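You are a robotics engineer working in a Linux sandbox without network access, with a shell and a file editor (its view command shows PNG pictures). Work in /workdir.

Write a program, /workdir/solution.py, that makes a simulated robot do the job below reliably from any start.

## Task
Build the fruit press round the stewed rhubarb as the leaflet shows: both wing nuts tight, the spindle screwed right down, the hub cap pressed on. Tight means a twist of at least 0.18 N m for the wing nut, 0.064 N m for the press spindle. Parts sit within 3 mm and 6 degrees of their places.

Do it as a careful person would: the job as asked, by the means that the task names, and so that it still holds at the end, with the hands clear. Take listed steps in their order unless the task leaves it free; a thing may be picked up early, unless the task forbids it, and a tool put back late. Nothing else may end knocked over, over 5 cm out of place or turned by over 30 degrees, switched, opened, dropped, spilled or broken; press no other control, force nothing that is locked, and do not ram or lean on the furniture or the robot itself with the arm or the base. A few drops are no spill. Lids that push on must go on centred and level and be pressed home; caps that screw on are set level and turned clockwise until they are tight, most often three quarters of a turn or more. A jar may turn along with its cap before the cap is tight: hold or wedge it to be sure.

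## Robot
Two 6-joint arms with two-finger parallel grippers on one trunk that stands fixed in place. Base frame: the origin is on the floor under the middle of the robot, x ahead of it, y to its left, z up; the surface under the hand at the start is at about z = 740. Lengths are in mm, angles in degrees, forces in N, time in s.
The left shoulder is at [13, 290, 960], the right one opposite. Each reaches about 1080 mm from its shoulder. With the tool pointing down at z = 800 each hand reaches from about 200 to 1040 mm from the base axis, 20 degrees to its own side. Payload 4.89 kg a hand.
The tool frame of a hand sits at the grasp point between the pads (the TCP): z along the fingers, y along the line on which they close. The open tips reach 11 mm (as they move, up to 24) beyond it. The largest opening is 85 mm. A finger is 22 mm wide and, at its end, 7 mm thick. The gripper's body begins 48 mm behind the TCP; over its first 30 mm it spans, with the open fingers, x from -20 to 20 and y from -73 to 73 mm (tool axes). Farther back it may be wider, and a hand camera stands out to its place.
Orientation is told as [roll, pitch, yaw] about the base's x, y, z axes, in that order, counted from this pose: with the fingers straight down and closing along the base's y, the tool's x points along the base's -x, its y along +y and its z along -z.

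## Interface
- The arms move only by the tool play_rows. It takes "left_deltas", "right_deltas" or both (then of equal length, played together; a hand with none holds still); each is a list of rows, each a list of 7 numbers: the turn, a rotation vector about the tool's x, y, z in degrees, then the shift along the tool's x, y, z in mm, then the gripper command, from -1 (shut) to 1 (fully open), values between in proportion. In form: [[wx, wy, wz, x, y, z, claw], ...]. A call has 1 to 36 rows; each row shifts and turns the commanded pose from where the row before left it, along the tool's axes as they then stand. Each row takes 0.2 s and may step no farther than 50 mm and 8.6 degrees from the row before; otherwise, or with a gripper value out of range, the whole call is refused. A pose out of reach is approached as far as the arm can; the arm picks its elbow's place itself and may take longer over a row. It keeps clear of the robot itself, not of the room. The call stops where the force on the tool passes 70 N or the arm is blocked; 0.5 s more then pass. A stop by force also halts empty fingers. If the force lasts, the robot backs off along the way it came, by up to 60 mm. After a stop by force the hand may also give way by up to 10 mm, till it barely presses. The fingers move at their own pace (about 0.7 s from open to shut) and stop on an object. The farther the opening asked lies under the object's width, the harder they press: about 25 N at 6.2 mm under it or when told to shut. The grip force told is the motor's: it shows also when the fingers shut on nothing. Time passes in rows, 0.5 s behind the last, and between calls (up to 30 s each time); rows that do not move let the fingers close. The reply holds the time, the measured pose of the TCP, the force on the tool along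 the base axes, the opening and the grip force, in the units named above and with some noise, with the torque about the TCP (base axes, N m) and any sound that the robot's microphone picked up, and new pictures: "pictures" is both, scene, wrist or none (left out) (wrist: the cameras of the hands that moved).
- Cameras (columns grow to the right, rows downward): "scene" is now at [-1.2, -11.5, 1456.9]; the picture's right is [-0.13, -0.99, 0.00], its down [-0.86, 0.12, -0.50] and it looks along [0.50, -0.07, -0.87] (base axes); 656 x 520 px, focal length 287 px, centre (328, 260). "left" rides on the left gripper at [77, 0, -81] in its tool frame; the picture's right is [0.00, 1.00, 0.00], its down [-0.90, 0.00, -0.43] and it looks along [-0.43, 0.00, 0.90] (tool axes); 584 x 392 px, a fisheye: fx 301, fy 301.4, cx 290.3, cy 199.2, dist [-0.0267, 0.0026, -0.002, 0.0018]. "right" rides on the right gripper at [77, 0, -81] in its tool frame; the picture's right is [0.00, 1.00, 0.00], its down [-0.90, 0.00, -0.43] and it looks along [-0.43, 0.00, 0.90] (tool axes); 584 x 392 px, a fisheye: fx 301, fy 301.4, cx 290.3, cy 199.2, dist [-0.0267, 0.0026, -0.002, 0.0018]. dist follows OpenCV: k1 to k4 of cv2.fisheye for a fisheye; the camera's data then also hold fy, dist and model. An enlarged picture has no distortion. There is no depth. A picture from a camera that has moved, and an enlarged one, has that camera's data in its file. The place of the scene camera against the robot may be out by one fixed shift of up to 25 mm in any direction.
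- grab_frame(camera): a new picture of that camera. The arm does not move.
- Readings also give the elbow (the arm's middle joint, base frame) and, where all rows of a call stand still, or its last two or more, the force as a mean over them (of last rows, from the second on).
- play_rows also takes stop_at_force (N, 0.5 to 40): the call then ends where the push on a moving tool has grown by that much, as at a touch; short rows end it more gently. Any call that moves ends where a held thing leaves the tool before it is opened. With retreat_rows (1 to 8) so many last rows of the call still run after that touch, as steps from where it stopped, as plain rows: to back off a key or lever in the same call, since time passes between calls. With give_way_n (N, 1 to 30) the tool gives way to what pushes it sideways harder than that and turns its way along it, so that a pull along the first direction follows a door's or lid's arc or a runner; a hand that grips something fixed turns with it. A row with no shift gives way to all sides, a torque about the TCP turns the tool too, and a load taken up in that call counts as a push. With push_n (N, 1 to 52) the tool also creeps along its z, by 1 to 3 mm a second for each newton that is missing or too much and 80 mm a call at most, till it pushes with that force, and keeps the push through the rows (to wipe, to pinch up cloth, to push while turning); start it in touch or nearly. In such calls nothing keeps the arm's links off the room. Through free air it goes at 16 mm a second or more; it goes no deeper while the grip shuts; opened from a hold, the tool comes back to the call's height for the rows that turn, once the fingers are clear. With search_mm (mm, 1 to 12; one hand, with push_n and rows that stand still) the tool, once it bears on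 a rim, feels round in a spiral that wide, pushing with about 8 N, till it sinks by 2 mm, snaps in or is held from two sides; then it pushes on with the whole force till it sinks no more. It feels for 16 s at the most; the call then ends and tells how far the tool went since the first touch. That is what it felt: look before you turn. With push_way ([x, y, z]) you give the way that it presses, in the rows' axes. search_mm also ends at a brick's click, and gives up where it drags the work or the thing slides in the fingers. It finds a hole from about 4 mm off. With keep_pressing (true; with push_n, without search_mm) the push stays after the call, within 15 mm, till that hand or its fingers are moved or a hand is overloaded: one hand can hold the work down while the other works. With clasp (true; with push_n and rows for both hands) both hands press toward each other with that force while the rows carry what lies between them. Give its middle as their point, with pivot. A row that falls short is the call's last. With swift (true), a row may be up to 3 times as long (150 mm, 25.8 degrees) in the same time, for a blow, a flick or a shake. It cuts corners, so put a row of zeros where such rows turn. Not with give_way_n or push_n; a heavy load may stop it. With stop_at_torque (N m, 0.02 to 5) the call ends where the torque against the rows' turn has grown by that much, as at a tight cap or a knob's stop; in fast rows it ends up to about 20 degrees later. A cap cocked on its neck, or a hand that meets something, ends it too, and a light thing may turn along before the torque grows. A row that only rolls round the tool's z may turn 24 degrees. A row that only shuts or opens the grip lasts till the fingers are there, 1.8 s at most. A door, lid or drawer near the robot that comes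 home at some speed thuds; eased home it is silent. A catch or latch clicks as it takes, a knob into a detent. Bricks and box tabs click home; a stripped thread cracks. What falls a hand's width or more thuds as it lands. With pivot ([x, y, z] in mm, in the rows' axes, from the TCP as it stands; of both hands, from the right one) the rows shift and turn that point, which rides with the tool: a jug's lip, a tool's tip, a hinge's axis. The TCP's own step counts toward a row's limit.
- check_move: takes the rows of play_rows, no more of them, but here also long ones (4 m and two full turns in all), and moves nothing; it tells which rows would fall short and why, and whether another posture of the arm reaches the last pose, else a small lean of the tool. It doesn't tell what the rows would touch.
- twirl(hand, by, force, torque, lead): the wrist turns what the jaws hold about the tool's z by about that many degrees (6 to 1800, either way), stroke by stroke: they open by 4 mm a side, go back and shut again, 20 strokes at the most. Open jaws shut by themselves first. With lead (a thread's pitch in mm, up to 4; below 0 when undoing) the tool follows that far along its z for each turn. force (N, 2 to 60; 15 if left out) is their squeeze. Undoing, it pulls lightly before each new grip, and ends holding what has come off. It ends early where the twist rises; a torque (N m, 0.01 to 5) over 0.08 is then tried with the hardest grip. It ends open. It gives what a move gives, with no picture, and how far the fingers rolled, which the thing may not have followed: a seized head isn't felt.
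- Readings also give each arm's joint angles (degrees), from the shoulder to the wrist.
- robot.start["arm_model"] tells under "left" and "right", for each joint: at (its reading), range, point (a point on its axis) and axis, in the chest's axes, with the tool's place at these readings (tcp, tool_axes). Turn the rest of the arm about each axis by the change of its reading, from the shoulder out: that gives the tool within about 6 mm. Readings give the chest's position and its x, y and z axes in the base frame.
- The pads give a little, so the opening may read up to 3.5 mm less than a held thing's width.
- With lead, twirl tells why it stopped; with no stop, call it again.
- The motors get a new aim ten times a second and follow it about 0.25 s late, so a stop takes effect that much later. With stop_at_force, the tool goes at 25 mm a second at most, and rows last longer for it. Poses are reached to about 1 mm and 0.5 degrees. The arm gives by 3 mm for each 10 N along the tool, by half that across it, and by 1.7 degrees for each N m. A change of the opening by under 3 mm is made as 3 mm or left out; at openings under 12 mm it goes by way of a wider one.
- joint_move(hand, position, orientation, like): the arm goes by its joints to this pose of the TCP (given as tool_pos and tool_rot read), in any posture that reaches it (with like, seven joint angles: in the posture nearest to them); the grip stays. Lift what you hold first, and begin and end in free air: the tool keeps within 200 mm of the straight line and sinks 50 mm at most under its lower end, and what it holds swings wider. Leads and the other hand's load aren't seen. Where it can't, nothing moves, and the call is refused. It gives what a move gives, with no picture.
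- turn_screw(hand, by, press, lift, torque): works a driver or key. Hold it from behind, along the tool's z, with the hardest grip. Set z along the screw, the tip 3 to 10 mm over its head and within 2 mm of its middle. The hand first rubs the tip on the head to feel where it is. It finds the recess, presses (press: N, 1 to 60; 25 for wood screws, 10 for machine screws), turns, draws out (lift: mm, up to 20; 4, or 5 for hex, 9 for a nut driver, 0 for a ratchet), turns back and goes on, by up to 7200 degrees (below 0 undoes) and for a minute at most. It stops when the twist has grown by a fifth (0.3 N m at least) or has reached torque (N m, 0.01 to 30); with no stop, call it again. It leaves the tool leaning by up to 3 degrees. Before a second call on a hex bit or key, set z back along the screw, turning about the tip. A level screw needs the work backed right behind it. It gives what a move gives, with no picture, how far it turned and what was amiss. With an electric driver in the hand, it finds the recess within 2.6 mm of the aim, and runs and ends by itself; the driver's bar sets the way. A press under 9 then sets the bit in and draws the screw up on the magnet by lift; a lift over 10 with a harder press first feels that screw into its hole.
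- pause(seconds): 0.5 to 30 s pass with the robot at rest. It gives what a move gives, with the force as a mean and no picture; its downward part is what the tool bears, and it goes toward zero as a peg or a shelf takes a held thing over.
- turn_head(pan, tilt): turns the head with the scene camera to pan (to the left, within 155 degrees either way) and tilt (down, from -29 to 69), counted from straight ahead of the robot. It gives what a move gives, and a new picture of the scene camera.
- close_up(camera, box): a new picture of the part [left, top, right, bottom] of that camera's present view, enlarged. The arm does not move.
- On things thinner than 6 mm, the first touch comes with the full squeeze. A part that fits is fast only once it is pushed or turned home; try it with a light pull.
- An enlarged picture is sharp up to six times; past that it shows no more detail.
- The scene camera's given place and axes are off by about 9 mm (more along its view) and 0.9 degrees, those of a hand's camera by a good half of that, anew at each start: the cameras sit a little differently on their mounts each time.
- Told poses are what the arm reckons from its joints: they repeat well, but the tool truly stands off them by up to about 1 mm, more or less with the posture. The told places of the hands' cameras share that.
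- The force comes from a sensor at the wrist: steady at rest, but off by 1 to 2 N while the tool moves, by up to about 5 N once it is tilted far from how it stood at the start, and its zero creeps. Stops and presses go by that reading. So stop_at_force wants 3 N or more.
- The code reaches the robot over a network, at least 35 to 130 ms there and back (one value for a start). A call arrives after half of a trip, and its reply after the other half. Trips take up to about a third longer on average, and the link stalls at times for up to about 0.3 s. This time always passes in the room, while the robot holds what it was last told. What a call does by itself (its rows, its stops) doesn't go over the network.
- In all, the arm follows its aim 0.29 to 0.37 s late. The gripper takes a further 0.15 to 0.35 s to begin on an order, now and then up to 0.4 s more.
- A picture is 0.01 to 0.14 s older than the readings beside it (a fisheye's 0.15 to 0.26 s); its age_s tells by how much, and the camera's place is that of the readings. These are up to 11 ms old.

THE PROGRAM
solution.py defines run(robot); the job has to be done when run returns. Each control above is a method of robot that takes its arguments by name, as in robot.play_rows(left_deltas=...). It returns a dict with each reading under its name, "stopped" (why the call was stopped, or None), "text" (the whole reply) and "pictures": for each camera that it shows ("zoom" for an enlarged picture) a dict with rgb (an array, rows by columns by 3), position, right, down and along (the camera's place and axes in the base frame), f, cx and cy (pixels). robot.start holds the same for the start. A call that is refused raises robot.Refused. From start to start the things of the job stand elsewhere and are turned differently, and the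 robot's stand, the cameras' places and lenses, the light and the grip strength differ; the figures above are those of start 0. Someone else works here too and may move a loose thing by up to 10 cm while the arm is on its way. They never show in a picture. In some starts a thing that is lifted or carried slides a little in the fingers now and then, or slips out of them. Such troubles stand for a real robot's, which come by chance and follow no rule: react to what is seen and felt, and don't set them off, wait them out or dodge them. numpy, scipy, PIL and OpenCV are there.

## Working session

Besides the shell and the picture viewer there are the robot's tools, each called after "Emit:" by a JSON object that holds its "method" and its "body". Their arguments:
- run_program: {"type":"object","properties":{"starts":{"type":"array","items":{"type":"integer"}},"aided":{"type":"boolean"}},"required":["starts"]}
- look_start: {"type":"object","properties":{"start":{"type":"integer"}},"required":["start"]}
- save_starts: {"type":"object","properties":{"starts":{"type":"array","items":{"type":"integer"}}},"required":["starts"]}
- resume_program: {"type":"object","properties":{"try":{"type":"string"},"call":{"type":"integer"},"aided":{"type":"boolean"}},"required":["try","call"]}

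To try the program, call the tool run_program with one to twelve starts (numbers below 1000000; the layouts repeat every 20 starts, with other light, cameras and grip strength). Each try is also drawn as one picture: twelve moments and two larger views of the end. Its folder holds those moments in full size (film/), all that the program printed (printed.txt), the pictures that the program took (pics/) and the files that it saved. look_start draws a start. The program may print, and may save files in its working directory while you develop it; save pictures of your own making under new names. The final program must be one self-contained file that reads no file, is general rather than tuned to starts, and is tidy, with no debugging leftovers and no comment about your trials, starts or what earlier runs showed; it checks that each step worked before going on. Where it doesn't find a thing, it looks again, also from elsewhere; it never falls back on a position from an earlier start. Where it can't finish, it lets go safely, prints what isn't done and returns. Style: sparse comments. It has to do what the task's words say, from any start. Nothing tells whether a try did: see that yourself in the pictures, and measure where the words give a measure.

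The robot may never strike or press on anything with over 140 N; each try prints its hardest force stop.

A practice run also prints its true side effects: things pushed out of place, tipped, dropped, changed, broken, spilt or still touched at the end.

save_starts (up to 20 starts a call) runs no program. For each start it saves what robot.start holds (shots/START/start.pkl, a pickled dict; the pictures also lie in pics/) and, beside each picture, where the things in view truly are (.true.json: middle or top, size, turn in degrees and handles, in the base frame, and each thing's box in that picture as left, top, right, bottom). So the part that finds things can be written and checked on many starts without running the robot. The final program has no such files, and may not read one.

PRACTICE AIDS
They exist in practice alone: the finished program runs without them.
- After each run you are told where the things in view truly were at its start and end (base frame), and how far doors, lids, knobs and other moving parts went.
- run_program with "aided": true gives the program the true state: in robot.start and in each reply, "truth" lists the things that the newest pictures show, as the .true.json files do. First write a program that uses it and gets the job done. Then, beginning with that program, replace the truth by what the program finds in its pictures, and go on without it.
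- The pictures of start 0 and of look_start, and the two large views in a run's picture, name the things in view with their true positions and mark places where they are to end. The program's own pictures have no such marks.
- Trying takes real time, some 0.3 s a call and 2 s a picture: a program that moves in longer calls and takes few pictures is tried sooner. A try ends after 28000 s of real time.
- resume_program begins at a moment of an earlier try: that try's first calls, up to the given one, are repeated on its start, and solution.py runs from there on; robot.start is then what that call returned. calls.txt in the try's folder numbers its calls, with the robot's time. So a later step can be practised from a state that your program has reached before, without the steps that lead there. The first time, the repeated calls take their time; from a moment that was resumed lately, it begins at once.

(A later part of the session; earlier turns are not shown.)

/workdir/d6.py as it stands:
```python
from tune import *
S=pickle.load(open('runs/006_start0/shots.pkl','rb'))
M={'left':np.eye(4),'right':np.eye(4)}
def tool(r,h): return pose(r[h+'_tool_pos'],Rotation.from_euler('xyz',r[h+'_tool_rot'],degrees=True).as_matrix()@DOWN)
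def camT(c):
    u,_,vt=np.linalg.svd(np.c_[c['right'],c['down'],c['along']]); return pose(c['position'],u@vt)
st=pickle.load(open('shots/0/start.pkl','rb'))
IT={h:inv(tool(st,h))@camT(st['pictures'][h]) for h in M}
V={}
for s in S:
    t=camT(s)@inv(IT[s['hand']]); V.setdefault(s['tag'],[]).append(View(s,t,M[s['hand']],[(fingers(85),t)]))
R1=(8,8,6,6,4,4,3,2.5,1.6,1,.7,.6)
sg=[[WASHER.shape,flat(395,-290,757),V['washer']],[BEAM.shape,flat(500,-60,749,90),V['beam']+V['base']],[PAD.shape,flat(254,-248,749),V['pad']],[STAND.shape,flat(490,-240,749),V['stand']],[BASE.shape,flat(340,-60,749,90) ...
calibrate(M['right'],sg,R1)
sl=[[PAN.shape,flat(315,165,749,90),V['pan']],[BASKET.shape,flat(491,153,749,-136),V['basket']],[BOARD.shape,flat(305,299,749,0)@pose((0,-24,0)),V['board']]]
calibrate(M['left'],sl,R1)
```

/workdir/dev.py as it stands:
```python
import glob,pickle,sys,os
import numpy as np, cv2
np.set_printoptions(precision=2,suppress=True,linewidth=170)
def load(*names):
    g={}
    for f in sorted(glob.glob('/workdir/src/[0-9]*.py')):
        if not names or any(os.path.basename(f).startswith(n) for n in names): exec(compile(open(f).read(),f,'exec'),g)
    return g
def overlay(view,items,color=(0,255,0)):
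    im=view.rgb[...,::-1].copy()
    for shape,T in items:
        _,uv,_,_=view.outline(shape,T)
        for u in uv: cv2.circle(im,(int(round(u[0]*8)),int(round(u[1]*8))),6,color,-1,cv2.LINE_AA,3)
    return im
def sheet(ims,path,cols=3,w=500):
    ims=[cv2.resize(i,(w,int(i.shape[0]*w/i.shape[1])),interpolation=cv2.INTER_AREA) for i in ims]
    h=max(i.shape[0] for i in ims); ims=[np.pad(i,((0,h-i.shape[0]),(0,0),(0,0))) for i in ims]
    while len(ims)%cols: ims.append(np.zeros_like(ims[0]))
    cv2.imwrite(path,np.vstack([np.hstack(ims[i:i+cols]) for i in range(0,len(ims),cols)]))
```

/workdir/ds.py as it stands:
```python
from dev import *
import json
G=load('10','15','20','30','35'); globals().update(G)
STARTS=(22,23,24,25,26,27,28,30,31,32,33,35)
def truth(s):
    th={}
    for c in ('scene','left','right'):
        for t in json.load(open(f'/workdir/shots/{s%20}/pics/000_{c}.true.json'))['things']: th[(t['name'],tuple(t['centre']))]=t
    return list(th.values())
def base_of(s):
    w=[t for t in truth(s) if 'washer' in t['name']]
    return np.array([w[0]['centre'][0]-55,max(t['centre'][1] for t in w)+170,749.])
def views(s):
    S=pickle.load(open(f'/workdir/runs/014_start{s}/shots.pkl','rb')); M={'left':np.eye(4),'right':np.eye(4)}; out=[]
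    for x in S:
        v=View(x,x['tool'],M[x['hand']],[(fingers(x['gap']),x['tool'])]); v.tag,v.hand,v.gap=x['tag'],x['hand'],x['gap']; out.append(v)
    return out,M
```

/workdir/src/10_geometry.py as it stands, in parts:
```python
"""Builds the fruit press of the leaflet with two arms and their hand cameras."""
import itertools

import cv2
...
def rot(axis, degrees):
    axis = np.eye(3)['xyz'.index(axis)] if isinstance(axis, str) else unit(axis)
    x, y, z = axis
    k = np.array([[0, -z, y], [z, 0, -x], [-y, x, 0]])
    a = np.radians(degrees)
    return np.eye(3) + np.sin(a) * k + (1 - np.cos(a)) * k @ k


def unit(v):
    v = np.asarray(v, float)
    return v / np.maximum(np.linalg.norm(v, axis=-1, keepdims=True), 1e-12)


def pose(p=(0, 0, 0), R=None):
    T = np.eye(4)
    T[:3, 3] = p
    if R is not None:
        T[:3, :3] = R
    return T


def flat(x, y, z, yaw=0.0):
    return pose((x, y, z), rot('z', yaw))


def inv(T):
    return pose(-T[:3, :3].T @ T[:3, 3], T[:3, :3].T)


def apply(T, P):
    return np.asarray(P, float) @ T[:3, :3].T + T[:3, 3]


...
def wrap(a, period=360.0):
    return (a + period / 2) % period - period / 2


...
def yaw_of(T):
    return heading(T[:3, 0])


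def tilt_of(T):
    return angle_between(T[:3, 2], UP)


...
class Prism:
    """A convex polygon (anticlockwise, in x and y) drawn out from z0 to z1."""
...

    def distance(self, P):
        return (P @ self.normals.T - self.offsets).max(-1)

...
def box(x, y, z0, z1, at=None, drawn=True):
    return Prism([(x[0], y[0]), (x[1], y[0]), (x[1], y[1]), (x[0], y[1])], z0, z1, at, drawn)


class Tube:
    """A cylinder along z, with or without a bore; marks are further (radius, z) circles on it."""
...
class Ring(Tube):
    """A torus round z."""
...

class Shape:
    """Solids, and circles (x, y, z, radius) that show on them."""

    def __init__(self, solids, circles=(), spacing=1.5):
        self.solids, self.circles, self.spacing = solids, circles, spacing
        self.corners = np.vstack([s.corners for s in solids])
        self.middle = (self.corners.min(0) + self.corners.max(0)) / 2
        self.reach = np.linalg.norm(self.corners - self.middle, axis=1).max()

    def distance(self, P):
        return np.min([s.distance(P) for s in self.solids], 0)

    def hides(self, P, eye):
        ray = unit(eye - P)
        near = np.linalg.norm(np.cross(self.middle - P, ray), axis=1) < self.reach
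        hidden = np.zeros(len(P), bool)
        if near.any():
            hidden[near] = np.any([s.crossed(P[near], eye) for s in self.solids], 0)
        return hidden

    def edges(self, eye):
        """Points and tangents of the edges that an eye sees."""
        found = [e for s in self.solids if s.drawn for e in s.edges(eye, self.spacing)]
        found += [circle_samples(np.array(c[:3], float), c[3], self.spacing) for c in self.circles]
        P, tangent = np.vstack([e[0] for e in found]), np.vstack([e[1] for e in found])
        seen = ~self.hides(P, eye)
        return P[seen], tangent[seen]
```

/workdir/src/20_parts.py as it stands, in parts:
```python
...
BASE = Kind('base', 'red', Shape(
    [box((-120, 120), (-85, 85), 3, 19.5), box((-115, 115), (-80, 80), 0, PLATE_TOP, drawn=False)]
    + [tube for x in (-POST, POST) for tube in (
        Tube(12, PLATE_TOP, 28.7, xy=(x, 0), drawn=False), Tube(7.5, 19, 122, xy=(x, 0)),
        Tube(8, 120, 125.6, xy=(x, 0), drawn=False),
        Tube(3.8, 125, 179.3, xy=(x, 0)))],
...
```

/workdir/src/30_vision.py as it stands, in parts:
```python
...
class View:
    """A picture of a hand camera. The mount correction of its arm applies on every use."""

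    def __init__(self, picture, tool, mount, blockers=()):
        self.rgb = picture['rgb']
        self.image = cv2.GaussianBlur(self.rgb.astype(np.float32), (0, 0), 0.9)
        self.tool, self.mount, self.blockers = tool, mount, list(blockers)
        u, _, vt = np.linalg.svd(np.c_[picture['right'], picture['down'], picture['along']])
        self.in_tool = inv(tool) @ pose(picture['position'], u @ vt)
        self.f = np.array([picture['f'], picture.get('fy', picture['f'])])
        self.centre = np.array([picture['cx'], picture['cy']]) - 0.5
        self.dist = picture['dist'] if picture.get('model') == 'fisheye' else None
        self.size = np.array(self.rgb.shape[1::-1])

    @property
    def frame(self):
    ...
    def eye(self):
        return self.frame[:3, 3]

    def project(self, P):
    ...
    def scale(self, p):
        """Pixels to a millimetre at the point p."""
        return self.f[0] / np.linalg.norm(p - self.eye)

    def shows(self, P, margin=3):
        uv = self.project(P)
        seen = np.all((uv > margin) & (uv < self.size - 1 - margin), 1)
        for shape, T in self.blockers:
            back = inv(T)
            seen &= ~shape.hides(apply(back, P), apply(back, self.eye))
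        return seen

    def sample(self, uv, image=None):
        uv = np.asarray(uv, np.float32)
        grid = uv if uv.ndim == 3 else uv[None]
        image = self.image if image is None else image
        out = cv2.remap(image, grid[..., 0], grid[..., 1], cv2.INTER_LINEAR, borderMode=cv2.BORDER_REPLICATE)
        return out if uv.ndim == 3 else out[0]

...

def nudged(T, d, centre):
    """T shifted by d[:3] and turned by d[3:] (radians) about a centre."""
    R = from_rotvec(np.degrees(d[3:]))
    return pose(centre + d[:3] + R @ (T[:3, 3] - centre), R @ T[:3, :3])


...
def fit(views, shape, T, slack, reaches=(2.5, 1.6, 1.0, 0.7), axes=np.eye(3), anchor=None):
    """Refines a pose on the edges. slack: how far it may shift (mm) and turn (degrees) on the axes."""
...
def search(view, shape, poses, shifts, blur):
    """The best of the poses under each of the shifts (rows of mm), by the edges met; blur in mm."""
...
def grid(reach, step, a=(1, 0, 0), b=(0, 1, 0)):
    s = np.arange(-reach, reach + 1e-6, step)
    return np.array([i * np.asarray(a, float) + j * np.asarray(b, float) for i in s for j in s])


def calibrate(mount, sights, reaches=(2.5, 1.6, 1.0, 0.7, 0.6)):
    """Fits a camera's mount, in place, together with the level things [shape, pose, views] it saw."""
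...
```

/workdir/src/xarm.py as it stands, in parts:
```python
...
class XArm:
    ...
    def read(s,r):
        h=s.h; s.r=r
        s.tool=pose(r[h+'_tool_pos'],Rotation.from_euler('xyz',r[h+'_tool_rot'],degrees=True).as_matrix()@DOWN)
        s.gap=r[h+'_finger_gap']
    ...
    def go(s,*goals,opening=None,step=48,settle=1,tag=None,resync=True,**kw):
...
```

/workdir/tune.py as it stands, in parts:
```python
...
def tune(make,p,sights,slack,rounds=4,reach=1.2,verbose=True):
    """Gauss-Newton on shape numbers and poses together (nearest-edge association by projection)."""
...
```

View /workdir/pics/a.png

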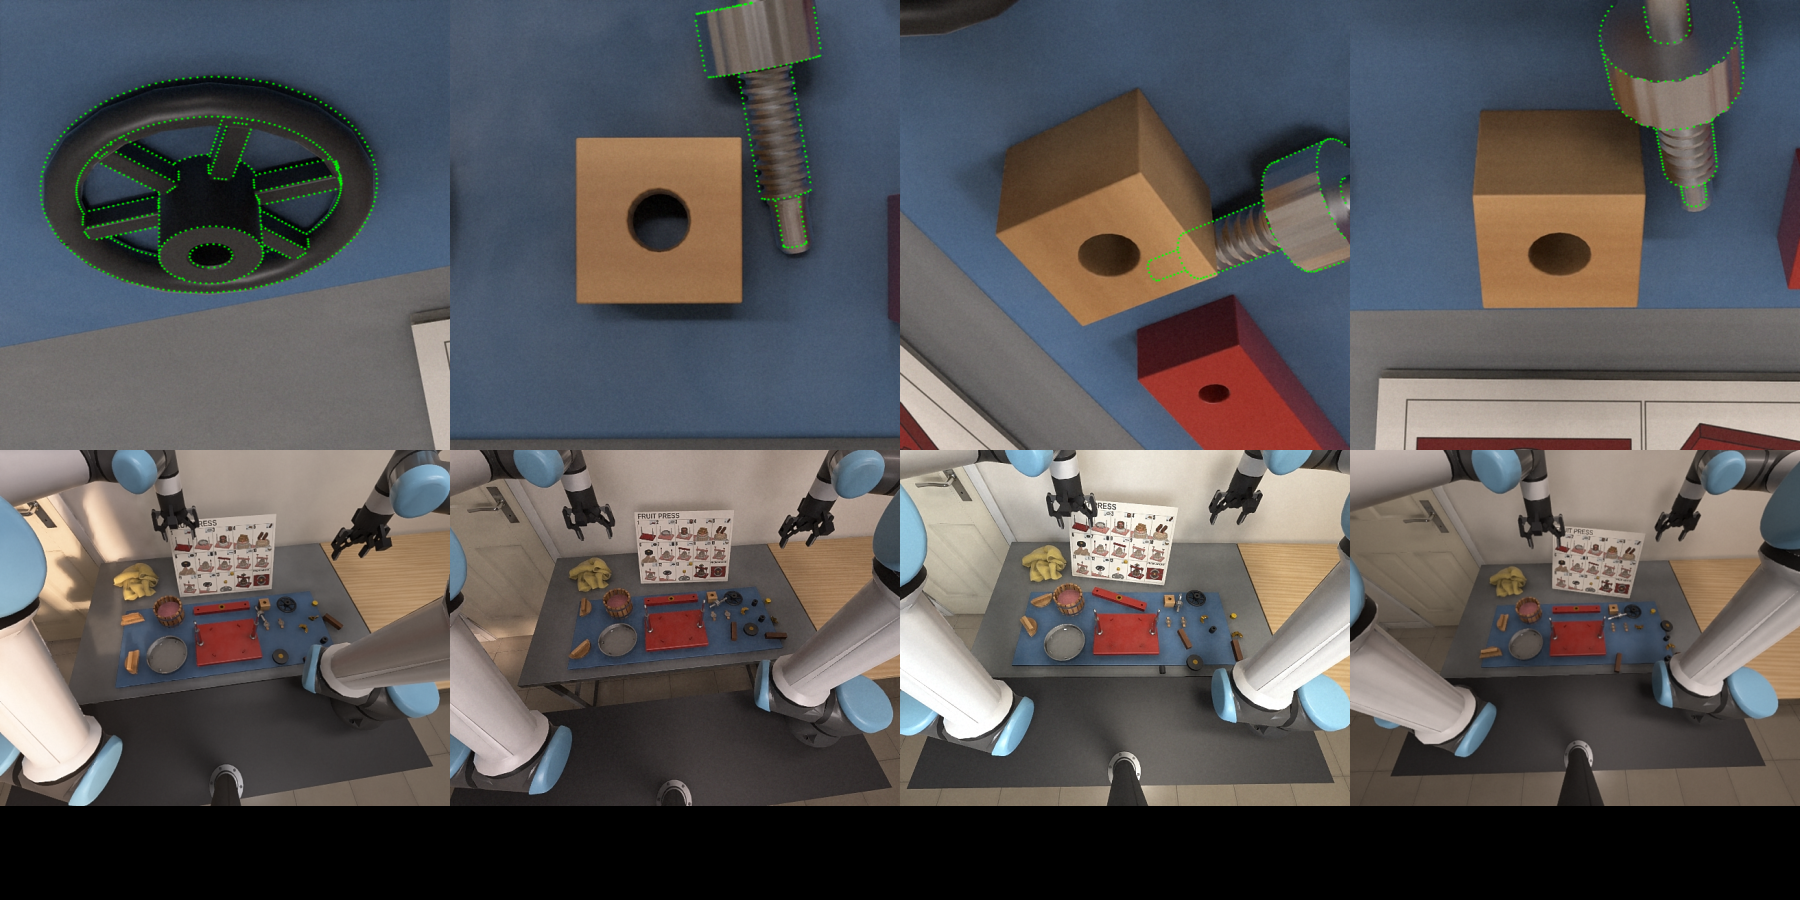

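```bash
cd /workdir && cat > t_d.py <<'E'
from tune import *
from scipy.optimize import least_squares
st=pickle.load(open('shots/1/start.pkl','rb')); c=st['pictures']['scene']
v=View(c,np.eye(4),np.eye(4))
def card(p): return Shape([box((-p[0],p[0]),(0,p[1]),-1,0,pose(R=rot('x',p[2])))],spacing=4)
k=656/450; px=(np.array([[641,583.5],[730,581.5],[734,510],[634,511.5]])-450)*k
def f(x):
    T=flat(x[3],x[4],740,x[5]); P=apply(T@pose(R=rot('x',x[2])),[(-x[0],0,0),(x[0],0,0),(x[0],x[1],0),(-x[0],x[1],0)])
    return (v.project(P)-px).ravel()
r=least_squares(f,[170,280,65,700,-60,-90]); print(r.x,r.fun)
ims=[]; sights=[]
for s in STARTS:
    V,M=views(s); B=base_of(s)
    for h in M:
        vs=[v for v in V if v.hand==h and v.tag=='cal']+([[v for v in V if v.tag=='survey'][3]] if h=='right' else [])
        calibrate(M[h],[[BASE.shape,flat(*B,90),vs]],(8,8,6,6,4,4,3,2.5,1.6,1,.7,.6))
    sights.append([flat(B[0]+42,B[1],740,0),[v for v in V if v.tag=='survey']])
def mat(p): return Shape([box((-p[0],p[0]),(-p[1],p[1]),8,9)],spacing=4)
p=tune(mat,[167,412],sights[:6],np.array([5,5,.1,.1,.1,1]),5,6)
p=tune(mat,p,sights[:6],np.array([5,5,.1,.1,.1,1]),5,1.5)
for s,(T,vs) in zip(STARTS,sights[:6]): print(T[:3,3]-base_of(s),yaw_of(T))
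E
python3 t_d.py
```

```text
[ 218.39  309.26   52.97  732.3  -145.39  -94.16] [-0.95  0.48 -0.46 -0.44  0.39 -0.5   0.87  0.45]
0 [165.54 410.66] 0.517
1 [164.08 410.32] 0.724
2 [163.83 410.35] 0.791
3 [163.79 410.34] 0.792
4 [163.8  410.31] 0.791
0 [163.78 410.4 ] 0.789
1 [163.77 410.39] 0.783
2 [163.77 410.38] 0.778
3 [163.77 410.38] 0.78
4 [163.77 410.37] 0.778
[44.03  2.04 -8.39] 0.005662432111588802
[ 43.91   1.08 -10.38] -0.08346662174173436
[44.23  2.44 -8.31] 0.0893289880975978
[44.32  2.36 -9.31] 0.1468221850012199
[44.39  2.31 -9.49] -0.01192407402993381
[43.91  1.91 -9.23] 0.13795630047605506
```

```bash
cd /workdir && grep -n "class Ring" -A14 src/10_geometry.py; grep -n "WING\|^NUT" -A1 src/20_parts.py
```

```text
178:class Ring(Tube):
179-    """A torus round z."""
180-
181-    def __init__(self, radius, z, girth):
182-        super().__init__(radius + 0.7 * girth, z - 0.7 * girth, z + 0.7 * girth, radius - 0.7 * girth)
183-        self.core, self.girth = (z * UP, radius), girth
184-        self.corners = Tube(radius + girth, z - girth, z + girth).corners
185-
186-    def edges(self, eye, spacing):
187-        P, tangent = circle_samples(*self.core, spacing)
188-        aside = self.girth * unit(np.cross(tangent, eye - P))
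189-        return [(P + aside, tangent), (P - aside, tangent)]
190-
191-
192-def circle_samples(centre, radius, spacing):
33:WING = [(7.5, 1.3), (15.4, 4.1), (20.8, 13.1), (20, 21.6), (14.6, 21.7), (7.5, 11.4)]
34-
--
59:NUT = Kind('wing nut', 'brass', Shape(
60:    [Tube(8.25, 0, 12.2, 5)] + [Prism(WING, -1.6, 1.6, pose(R=rot('z', a) @ LYING)) for a in (0, 180)], spacing=1),
61-    180, (UPRIGHT, LYING @ rot('z', 17), LYING @ rot('z', -17)))
```

```bash
cd /workdir && cat > t_col.py <<'E'
from ds import *
names={'cross beam':(50,0,10),'half-round board':(0,-4,15),'pressing block':(0,0,10),'pressure pad':(18,0,7),'spacer collar':(8,0,12),'thick washer':(8.5,0,1.5),'juice pan':(0,0,-8),'press basket':(52,0,37),'hand wheel':(40,0,-3),'press spindle':(0,0,10),'wing nut':(0,0,5)}
out={}
for s in STARTS:
    V,M=views(s); B=base_of(s)
    for h in M:
        vs=[v for v in V if v.hand==h and v.tag=='cal']+([[v for v in V if v.tag=='survey'][3]] if h=='right' else [])
        calibrate(M[h],[[BASE.shape,flat(*B,90),vs]],(8,8,6,6,4,4,3,2.5,1.6,1,.7,.6))
    pickle.dump(M,open(f'pics/M{s}.pkl','wb'))
    for v in V:
        if v.tag!='survey': continue
        im=v.image.reshape(-1,3); blue=im[(im[:,2]>1.25*im[:,0])&(im[:,2]>40)]; ref=np.median(blue,0)
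        out.setdefault('ref',[]).append(ref)
        def add(n,P):
            P=np.array([P],float)
            if v.shows(P)[0]: out.setdefault(n,[]).append(v.sample(v.project(P))[0]/ref*[70,92,122])
        for t in truth(s):
            if t['tilt']>3 and t['name'] not in('wing nut','press spindle','pressing block'): continue
            add(t['name'],apply(flat(*t['centre'],t['yaw']),names[t['name']]))
        add('stand',B+(150+14,-180,32)); add('rest',B+(55+17,-230,8)); add('base',B+(0,0,24)); add('table',B+(0,-490,-9)); add('table',B+(0,470,-9)); add('table',B+(-142,-200,-9));add('rhubarb',B+(140,225,45))
for n,l in out.items():
    a=np.array(l,np.float32); hsv=cv2.cvtColor(a[None]/255,cv2.COLOR_RGB2HSV)[0]; hsv[:,0]=wrap(hsv[:,0]); hsv[:,2]*=255
    print('%-18s'%n,len(l),'H',np.percentile(hsv[:,0],[5,50,95]).round(),'S',np.percentile(hsv[:,1],[5,50,95]).round(2),'V',np.percentile(hsv[:,2],[5,50,95]).round())
E
python3 t_col.py
```

```text
ref                48 H [-148. -145. -142.] S [0.25 0.31 0.38] V [ 89. 111. 171.]
juice pan          24 H [-159. -147.   79.] S [0.   0.06 0.21] V [ 80. 154. 285.]
press basket       12 H [28. 30. 31.] S [0.36 0.42 0.43] V [148. 162. 171.]
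half-round board   24 H [29. 32. 35.] S [0.37 0.44 0.49] V [133. 164. 183.]
pressing block     58 H [14. 18. 21.] S [0.23 0.31 0.42] V [ 77.  97. 113.]
base               24 H [-1.  1.  2.] S [0.48 0.55 0.6 ] V [148. 157. 168.]
table              64 H [-156. -147.   -6.] S [0.07 0.09 0.23] V [ 91. 111. 132.]
rhubarb            12 H [-8. -7. -0.] S [0.33 0.35 0.37] V [ 93. 156. 168.]
thick washer       57 H [-153. -139.   30.] S [0.01 0.04 0.18] V [107. 151. 262.]
spacer collar      40 H [-150. -142. -128.] S [0.07 0.09 0.13] V [53. 66. 78.]
pressure pad       21 H [-152. -137.  -96.] S [0.03 0.06 0.08] V [51. 65. 77.]
cross beam         21 H [2. 3. 4.] S [0.59 0.68 0.73] V [118. 139. 150.]
hand wheel         23 H [-147. -141. -135.] S [0.05 0.14 0.2 ] V [42. 49. 62.]
wing nut           57 H [41. 47. 70.] S [0.26 0.55 0.8 ] V [ 55. 142. 226.]
press spindle      20 H [-145. -137.   20.] S [0.01 0.07 0.17] V [ 63.  93. 131.]
stand              26 H [-127.   31.   33.] S [0.22 0.44 0.5 ] V [ 65. 154. 167.]
rest               36 H [27. 28. 30.] S [0.36 0.44 0.49] V [108. 128. 141.]
```

```bash
cd /workdir && python3 - <<'E'
s=open('src/10_geometry.py').read()
old=s[s.index("class Shape:"):s.index("    def distance(self, P):\n        return np.min")]
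new='''class Shape:
    """Solids, and circles (x, y, z, radius) that show on them."""

    def __init__(self, solids, circles=(), spacing=1.5):
        self.solids, self.circles, self.spacing = solids, circles, spacing
        self.corners = np.vstack([s.corners for s in solids])
        self.middle = (self.corners.min(0) + self.corners.max(0)) / 2
        self.reach = np.linalg.norm(self.corners - self.middle, axis=1).max()

    def filling(self, step):
        spans = [np.arange(a + step / 2, b, step) for a, b in zip(self.corners.min(0), self.corners.max(0))]
        P = np.stack(np.meshgrid(*spans), -1).reshape(-1, 3)
        return P[self.distance(P) < 0] if len(P) else P

    @functools.cached_property
    def cloud(self):
        return np.vstack([self.corners, self.filling(max(4.0, self.reach / 10))])

'''
s=s.replace(old,new).replace("import itertools\n","import functools\nimport itertools\n")
s=s.replace('''        self.corners = Tube(radius + girth, z - girth, z + girth).corners''','''        self.corners = Tube(radius + girth, max(0, z - girth), z + girth).corners''')
open('src/10_geometry.py','w').write(s)
E
cat > src/20_parts.py <<'E'


# ---------------------------------------------------------------- the parts, as measured on the kit

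TABLE_HEIGHT, MAT_THICKNESS = 740.0, 9.0
PLATE_TOP, PAN_FLOOR, RHUBARB, SHOULDER, STUD_TOP = 24.0, 28.0, 73.0, 126.0, 181.5
POST, BLOCK_OFFSET = 100.0, 20.0
UPRIGHT, LYING, FLIPPED = np.eye(3), rot('x', 90), rot('x', 180)
ROUND = 0


def arc(radius, angles):
    return radius * np.c_[np.cos(np.radians(angles)), np.sin(np.radians(angles))]


def spun(degrees):
    return pose(R=rot('z', degrees))


class Pinch:
    """A place for the pads: its middle, the headings on which they may close, and how deep the tips go."""

    def __init__(self, middle, headings, width, depths, cost=0.0, leans=(0, 15, 30, 45, 60)):
        self.middle, self.headings, self.width = np.array(middle, float), headings, width
        self.depths, self.cost, self.leans = depths, cost, leans


ANY = range(0, 180, 15)


class Kind:
    """A sort of part. period: its symmetry about z; rests: how it may lie, the handiest first."""

    def __init__(self, name, colour, shape, period=ROUND, pinches=(), rests=(UPRIGHT,), reversible=False):
        self.name, self.colour, self.shape, self.period = name, colour, shape, period
        self.pinches, self.rests, self.reversible = pinches, rests, reversible

    def resting(self, R, xy, ground):
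        """The pose with this orientation, its middle over xy and its lowest point on the ground."""
        middle = R @ self.shape.middle
        return pose((*(xy - middle[:2]), ground - (self.shape.corners @ R[2]).min()), R)

    def turns(self, rest, step):
        """The orientations that look different while it lies that way."""
        span = self.period if abs(rest[2, 2]) > 0.9 else 180 if self.reversible else 360
        n = max(1, int(np.ceil(span / step)))
        return [rot('z', span * i / n) @ rest for i in range(n)]


def wall_pinches(radius, z, width, depth, step):
    return [Pinch((*arc(radius, a)[0], z), [a], width, [depth], leans=(0, 15)) for a in range(0, 360, step)]


def bar_pinches(y, z, width, depths, offset):
    return [Pinch((x, y, z), [90], width, depths, abs(x)) for x in (0, -offset, offset)]


WING = [(7.5, 1.3), (15.4, 4.1), (20.8, 13.1), (20, 21.6), (14.6, 21.7), (7.5, 11.4)]

MAT = Kind('mat', 'blue', Shape([box((-410.4, 410.4), (-163.8, 163.8), -MAT_THICKNESS, 0)], spacing=6), 180)
LEAFLET = Kind('leaflet', 'steel', Shape(
    [box((-210, 210), (0, 297), -2, 0, pose(R=rot('x', 55))),
     Prism([(6, 0), (230, 0), (172, 236)], -207, 207, pose(R=rot('z', 90) @ LYING), drawn=False)], spacing=6), 360)
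BASE = Kind('base', 'red', Shape(
    [box((-120, 120), (-85, 85), 3, 19.5), box((-115, 115), (-80, 80), 0, PLATE_TOP, drawn=False)]
    + [box((75, 88), (-3, 3), PLATE_TOP, 32, spun(a), drawn=False) for a in range(45, 360, 90)]
    + [tube for x in (-POST, POST) for tube in (
        Tube(12, PLATE_TOP, 28.7, xy=(x, 0), drawn=False), Tube(7.5, 19, 122, xy=(x, 0)),
        Tube(8, 120, 125.6, xy=(x, 0), drawn=False), Tube(3.8, 125, 179.3, xy=(x, 0)))],
    [(x, 0, z, r) for x in (-POST, POST) for z, r in ((28.7, 12), (125.6, 8))], 2.5), 180)
STAND = Kind('spindle stand', 'wood', Shape([box((-20, 20), (-20, 20), 0, 32)], [(0, 0, 32, 7.7)]), 90)
REST = Kind('washer rest', 'wood', Shape([box((-22, 22), (-5, 5), 0, 8)], spacing=1), 180)
PAN = Kind('juice pan', 'steel', Shape(
    [Tube(74.3, 0, 24, 71), Tube(71, 0, 4, drawn=False)]
    + [box((56.5, 60), (-3.5, 3.5), 4, 10, spun(a)) for a in range(0, 360, 60)], spacing=2),
    60, wall_pinches(72.6, 16, 4, 8, 30))
BASKET = Kind('basket', 'warm', Shape(
    [box((48.5, 55.2), (-6.7, 6.7), 0, 75, spun(a)) for a in range(0, 360, 20)]
    + [Tube(48.5, 0, 45, drawn=False)], spacing=4), 20, wall_pinches(51.8, 62, 6.5, 11, 20))
BOARD = Kind('half-round board', 'wood', Shape(
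    [Prism(arc(46, np.linspace(1.3, 178.7, 13)), 0, 12), box((-32.7, 32.7), (13, 27), 12, 31)], spacing=2),
    360, bar_pinches(20, 23, 14, [7.5, 3], 12))
BLOCK = Kind('pressing block', 'brown', Shape([box((-40, 40), (-10, 10), 0, 20)]),
             180, bar_pinches(0, 11, 20, [7, 3], 15))
PAD = Kind('pressure pad', 'black', Shape([Tube(29, 0, 14, marks=[(8, 14)])]),
           ROUND, [Pinch((0, 0, 7), ANY, 58, [4.5, 2])])
COLLAR = Kind('spacer collar', 'black', Shape([Tube(11, 0, 24, 5)], spacing=1),
              ROUND, [Pinch((0, 0, 12), ANY, 22, [6, 3])], (UPRIGHT, LYING), True)
BEAM = Kind('cross beam', 'red', Shape(
    [box((-118, 118), (-17, 17), 0, 20)],
    [(0, 0, 20, 13), (0, 0, 20, 7), (POST, 0, 20, 4.7), (-POST, 0, 20, 4.7)], 2),
    180, bar_pinches(0, 11, 34, [7, 3], 15))
WASHER = Kind('washer', 'steel', Shape([Tube(12, 0, 3, 4.7)], spacing=1),
              ROUND, [Pinch((0, 0, 1.5), ANY, 24, [2.5, 1], leans=[0])], reversible=True)
NUT = Kind('wing nut', 'gold', Shape(
    [Tube(8.25, 0, 12.2, 5)] + [Prism(WING, -1.6, 1.6, pose(R=rot('z', a) @ LYING)) for a in (0, 180)], spacing=1),
    180, [Pinch((0, 0, 16.5), [0], 41.5, [8], leans=(0, 15, 30))], (UPRIGHT, LYING))
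SPINDLE = Kind('spindle', 'steel', Shape(
    [Tube(3.5, 0, 14), Tube(6.2, 14, 48), Tube(15, 48, 64), Tube(4.5, 64, 96)], spacing=1),
    ROUND, [Pinch((0, 0, 56), ANY, 30, [7, 4]), Pinch((0, 0, 32), ANY, 12, [6], 200, [0]),
            Pinch((0, 0, 80), ANY, 9, [6], 220, [0])], (UPRIGHT, LYING))
WHEEL = Kind('hand wheel', 'black', Shape(
    [Tube(13, 0, 22, 5.3), Ring(39.7, 3, 4.5)]
    + [box((13, 35.5), (-2.9, 2.9), 2.2, 7.6, spun(a)) for a in range(0, 360, 60)]),
    60, [Pinch((0, 0, 16), ANY, 26, [6, 3], leans=(0, 15, 30))])
CAP = Kind('hub cap', 'gold', Shape([Tube(11, 0, 13.4)], spacing=1),
           ROUND, [Pinch((0, 0, 7), ANY, 22, [4.5, 2])], (UPRIGHT, LYING))
KIT = {PAN: 1, BASKET: 1, BEAM: 1, WHEEL: 1, PAD: 1, BOARD: 2, BLOCK: 2, STAND: 1, SPINDLE: 1,
       NUT: 2, CAP: 1, COLLAR: 2, REST: 2, WASHER: 2}


class Thing:
    def __init__(self, kind, T):
        self.kind, self.shape, self.T = kind, kind.shape, T
        self.fitted = False

    @property
    def middle(self):
        return apply(self.T, self.shape.middle)

    @property
    def top(self):
        return apply(self.T, self.shape.corners)[:, 2].max()

    @property
    def bottom(self):
        return apply(self.T, self.shape.corners)[:, 2].min()

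    def distance(self, P):
        return self.shape.distance(apply(inv(self.T), P))


def reach_of_tips(opening):
    """How far the finger tips stand beyond the TCP: they swing forward as they shut."""
    return np.sqrt(57.5 ** 2 - (opening / 2 - 5.5) ** 2) - 33


def finger_outline(opening):
    """One finger as convex polygons in the tool's y and z, each with its half width."""
    y, z = opening / 2, reach_of_tips(opening)
    knuckle = (55 + opening / 12, -63 - opening / 3.5)
    return [([(y, z), (y, z - 38), (y + 7, z - 38), (y + 7, z)], 11),
            ([(y + 7, z - 18), (y + 7, z - 50), (y + 32, z - 52), (y + 14, z - 34)], 13.5),
            ([(y + 2, z - 40), (6, -80), (knuckle[0] + 7, knuckle[1] - 8), (knuckle[0] + 7, knuckle[1] + 4),
              (y + 32, z - 48)], 19.5)]


@functools.lru_cache(None)
def fingers(opening):
    side_view = np.array([[0.0, 0, 1], [1, 0, 0], [0, 1, 0]])
    solids = [Prism(polygon, -half, half, pose(R=rot('z', a) @ side_view))
              for a in (0, 180) for polygon, half in finger_outline(opening)]
    return Shape(solids + [box((-20, 20), (-30, 30), -80, -48), Tube(38, -150, -70)])
E
python3 - <<'E'
s=open('/workdir/src/30_vision.py').read()
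s=s.replace('''    """A picture of a hand camera. The mount correction of its arm applies on every use."""

    def __init__(self, picture, tool, mount, blockers=()):
        self.rgb = picture['rgb']
        self.image = cv2.GaussianBlur(self.rgb.astype(np.float32), (0, 0), 0.9)
        self.tool, self.mount, self.blockers = tool, mount, list(blockers)
''','''    """A picture, with the (shape, pose) pairs that may hide things in it. The mount applies on every use."""

    def __init__(self, picture, tool, mount, hand=()):
        self.rgb = picture['rgb']
        self.image = cv2.GaussianBlur(self.rgb.astype(np.float32), (0, 0), 0.9)
        self.tool, self.mount, self.hand, self.blockers = tool, mount, list(hand), []
''')
s=s.replace('''        for shape, T in self.blockers:
            back = inv(T)
            seen &= ~shape.hides(apply(back, P), apply(back, self.eye))
        return seen
''','''        for shape, T in self.hand + self.blockers:
            back = inv(T)
            seen[seen] = ~shape.hides(apply(back, P[seen]), apply(back, self.eye))
        return seen
''')
s=s.replace('''def nudged(T, d, centre):''','''def among(views, things):
    for view in views:
        view.blockers = [(thing.shape, thing.T) for thing in things]
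    return views


def nudged(T, d, centre):''')
open('/workdir/src/30_vision.py','w').write(s)
E
cat > src/35_detect.py <<'E'


MAT_COLOUR = np.array([83.0, 98.0, 120.0])


def band(x, low, high, soft):
    return (np.minimum(x - low, high - x) / soft + 0.5).clip(0, 1)


def colour_map(view, colour):
    """How well each pixel has that colour, with the blue mat as the white balance."""
    image = view.image
    blue = image[(image[..., 2] > 1.2 * image[..., 0]) & (image[..., 2] > 35)]
    reference = np.median(blue, 0) if len(blue) > 0.03 * image[..., 0].size else MAT_COLOUR
    h, s, v = cv2.split(cv2.cvtColor((image * MAT_COLOUR / reference).astype(np.float32), cv2.COLOR_RGB2HSV))
    h = wrap(h)
    hue, saturation, value = {
        'red': ((-20, 11), (0.45, 2), (30, 999)), 'brown': ((5, 27), (0.22, 0.7), (30, 150)),
        'wood': ((21, 39), (0.35, 2), (70, 999)), 'warm': ((-25, 39), (0.25, 2), (30, 999)),
        'gold': ((37, 80), (0.25, 2), (30, 999)), 'black': ((-999, 999), (-1, 0.24), (-99, 84)),
        'steel': ((-999, 999), (-1, 0.19), (55, 999))}[colour]
    match = band(h, *hue, 6) * band(s, *saturation, 0.1) * band(v, *value, 24)
    return (match * (0.8 + 0.2 * band(v, 150, 999, 40)) if colour == 'steel' else match).astype(np.float32)


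def template(kind, R, cell):
    """A kernel that weighs the part's outline from above against a strip round it."""
    n = int(kind.shape.reach / cell) + 5
    x, y = np.mgrid[-n:n + 1, -n:n + 1] * cell
    P = np.c_[x.ravel(), y.ravel(), np.full(x.size, -kind.shape.reach)] @ R + kind.shape.middle
    inside = kind.shape.hides(P, kind.shape.middle + 1e4 * R[2]).reshape(x.shape).astype(np.uint8)
    strip = cv2.dilate(inside, np.ones((9, 9))) - cv2.dilate(inside, np.ones((3, 3)))
    return (inside / inside.sum() - strip / strip.sum()).astype(np.float32)


def blobs(views, kind, rest, low, high, z, count):
    """Places between low and high where the colour has the part's outline: (score, orientation, xy)."""
    cell = 2.0 if kind.shape.reach < 70 else 4.0
    x, y = np.mgrid[low[0]:high[0]:cell, low[1]:high[1]:cell]
    P = np.c_[x.ravel(), y.ravel(), np.full(x.size, z)]
    total, weight = np.zeros(len(P)), np.full(len(P), 1e-6)
    for view in views:
        seen = view.shows(P)
        if seen.any():
            steep = unit(view.eye - P[seen])[:, 2] ** 6
            uv = view.project(P).reshape(*x.shape, 2)
            total[seen] += steep * view.sample(uv, colour_map(view, kind.colour)).ravel()[seen]
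            weight[seen] += steep
    chart = (total / weight).reshape(x.shape).astype(np.float32)
    turns = kind.turns(rest, min(20, 600 / kind.shape.reach))
    scores = np.array([cv2.filter2D(chart, -1, template(kind, R, cell)) for R in turns])
    best, found = scores.max(0), []
    while len(found) < count and best.max() > 0.12:
        i = np.unravel_index(best.argmax(), best.shape)
        found.append((best[i], turns[scores[:, i[0], i[1]].argmax()], np.array([x[i], y[i]])))
        best[np.hypot(x - x[i], y - y[i]) < max(12, 0.5 * kind.shape.reach)] = 0
    return found


def sharpest(views, p):
    """The views that show the point, the steepest and nearest first."""
    return sorted((v for v in views if v.shows(p[None], 10)[0]),
                  key=lambda v: -v.scale(p) * unit(v.eye - p)[2] ** 2)


def settle(views, kind, T, reach, turn):
    """Searches round a rough pose on the edges, then fits it: (support, pose)."""
    shape, middle = kind.shape, apply(T, kind.shape.middle)
    views = sharpest(views, middle) or views
    yaws = [0] if kind.period == ROUND and tilt_of(T) < 20 else np.arange(-turn, turn + 1, 3)
    poses = [nudged(T, np.radians([0, 0, 0, 0, 0, a]), middle) for a in yaws]
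    found = search(views[0], shape, poses, grid(reach, reach / 8), reach / 10)
    if not found:
        return 0.0, T
    T, share = fit(views[:3], shape, found[0][1], np.array([3, 3, 3, 2, 2, 4.0]), (3, 2, 1.5, 1))
    return share, T


def detect(views, kind, low, high, ground, count=1):
    """Likely poses of a part between low and high, the best first: (score, pose)."""
    found = []
    for rest in kind.rests:
        height = kind.resting(rest, np.zeros(2), 0)
        z = ground((low + high) / 2) + 0.7 * apply(height, kind.shape.cloud)[:, 2].mean() * 1.4
        for match, R, xy in blobs(views, kind, rest, low, high, z, count + 3):
            for turned in [R] if abs(R[2, 2]) > 0.9 or kind.reversible else [R, rot('z', 180) @ R]:
                share, T = settle(views, kind, kind.resting(turned, xy, ground(xy)), 8, 9)
                found.append((share * np.sqrt(match), T))
    return sorted(found, key=lambda f: -f[0])
E
cat > t_det.py <<'E'
from ds import *
import time
NAME={'cross beam':BEAM,'half-round board':BOARD,'pressing block':BLOCK,'pressure pad':PAD,'spacer collar':COLLAR,'thick washer':WASHER,'juice pan':PAN,'press basket':BASKET,'hand wheel':WHEEL,'press spindle':SPINDLE,'wing nut':NUT}
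ims=[]
for s in map(int,sys.argv[1:]):
    t0=time.time(); V,M=views(s); B=base_of(s)
    for h,m in pickle.load(open(f'pics/M{s}.pkl','rb')).items(): M[h][:]=m
    vs=[v for v in V if v.tag=='survey']
    mat=Thing(MAT,flat(B[0]+44,B[1]+2,749,90)); things=[Thing(BASE,flat(*B,90))]
    def ground(xy):
        if mat.distance(np.array([[*xy,745.]]))[0]>0: return 740
        return 757 if any(t.kind is REST and t.distance(np.array([[*xy,753.]]))[0]<0 for t in things) else 749
    tr=truth(s); line=[]
    for kind,n in KIT.items():
        f=detect(among(vs,things),kind,B[:2]+(-190,-540),B[:2]+(270,480),ground,n); got=[]; rest=[]
        for sc,T in f:
            t=Thing(kind,T)
            if any(np.linalg.norm(t.middle-o.middle)<0.6*kind.shape.reach for o in got): continue
            if len(got)<n: got.append(t); t.sc=sc
            else: rest.append(sc)
        things+=got; e=[]
        for t in got:
            c=[np.linalg.norm(t.middle-x['centre']) for x in tr if NAME[x['name']] is kind]
            e.append('%.2f'%t.sc+('/%.0f'%min(c) if c else '')+('!!' if c and min(c)>7 else ''))
        line.append(kind.name.split()[-1]+' '+' '.join(e)+(' (%.2f)'%rest[0] if rest else ''))
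    print(s,round(time.time()-t0),'; '.join(line),flush=True)
    ims+=[overlay(v,[(t.shape,t.T) for t in things]) for v in among(vs,[])]
sheet(ims[:12],'pics/a.png',4,480)
E
python3 t_det.py 24 27 31
```

```text
Traceback (most recent call last):
  File "/workdir/t_det.py", line 15, in <module>
    f=detect(among(vs,things),kind,B[:2]+(-190,-540),B[:2]+(270,480),ground,n); got=[]; rest=[]
  File "/workdir/src/35_detect.py", line 85, in detect
    for match, R, xy in blobs(views, kind, rest, low, high, z, count + 3):
                        ~~~~~^^^^^^^^^^^^^^^^^^^^^^^^^^^^^^^^^^^^^^^^^^^^
  File "/workdir/src/35_detect.py", line 43, in blobs
    seen = view.shows(P)
  File "/workdir/src/30_vision.py", line 43, in shows
    for shape, T in self.hand + self.blockers:
                    ~~~~~~~~~~^~~~~~~~~~~~~~~
TypeError: can only concatenate str (not "list") to str
```

```bash
cd /workdir && sed -i 's/self.tool, self.mount, self.hand, self.blockers = tool, mount, list(hand), \[\]/self.tool, self.mount, self.gripper, self.blockers = tool, mount, list(gripper), []/; s/def __init__(self, picture, tool, mount, hand=()):/def __init__(self, picture, tool, mount, gripper=()):/; s/in self.hand + self.blockers/in self.gripper + self.blockers/' src/30_vision.py && python3 t_det.py 24 27 31
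```

```text
24 23 pan 0.50/0 (0.11); basket 0.61/1 (0.16); beam 0.77/3 (0.47); wheel 0.54/1 (0.11); pad 0.70/1 (0.12); board 0.77/3 0.68/1 (0.25); block 0.92/0 0.79/0; stand 0.70 (0.22); spindle 0.19/234!! (0.17); nut 0.73/1 0.71/2 (0.27); cap 0.88 (0.46); collar 0.73/1 0.37/5 (0.26); rest 0.42 0.37 (0.23); washer 0.23/205!! 0.21/170!! (0.17)
27 23 pan 0.52/2 (0.13); basket 0.30/11!! (0.13); beam 0.66/1 (0.26); wheel 0.59/1 (0.13); pad 0.70/1 (0.09); board 0.85/2 0.84/2 (0.22); block 0.88/1 0.81/2; stand 0.78 (0.21); spindle 0.39/18!! (0.16); nut 0.68/2 0.60/1 (0.26); cap 0.79 (0.49); collar 0.78/1 0.50/687!! (0.34); rest 0.54 0.38 (0.37); washer 0.43/13!! 0.26/304!! (0.16)
31 22 pan 0.43/1 (0.12); basket 0.40/9!! (0.13); beam 0.81/3 (0.47); wheel 0.49/2 (0.08); pad 0.44/8!! (0.11); board 0.81/3 0.65/3 (0.20); block 0.76/1 0.54/7; stand 0.70 (0.24); spindle 0.52/2 (0.21); nut 0.68/2 0.57/1 (0.23); cap 0.81 (0.25); collar 0.72/2 0.67/2 (0.47); rest 0.44 0.43 (0.37); washer 0.35/10!! 0.22/308!! (0.13)
```

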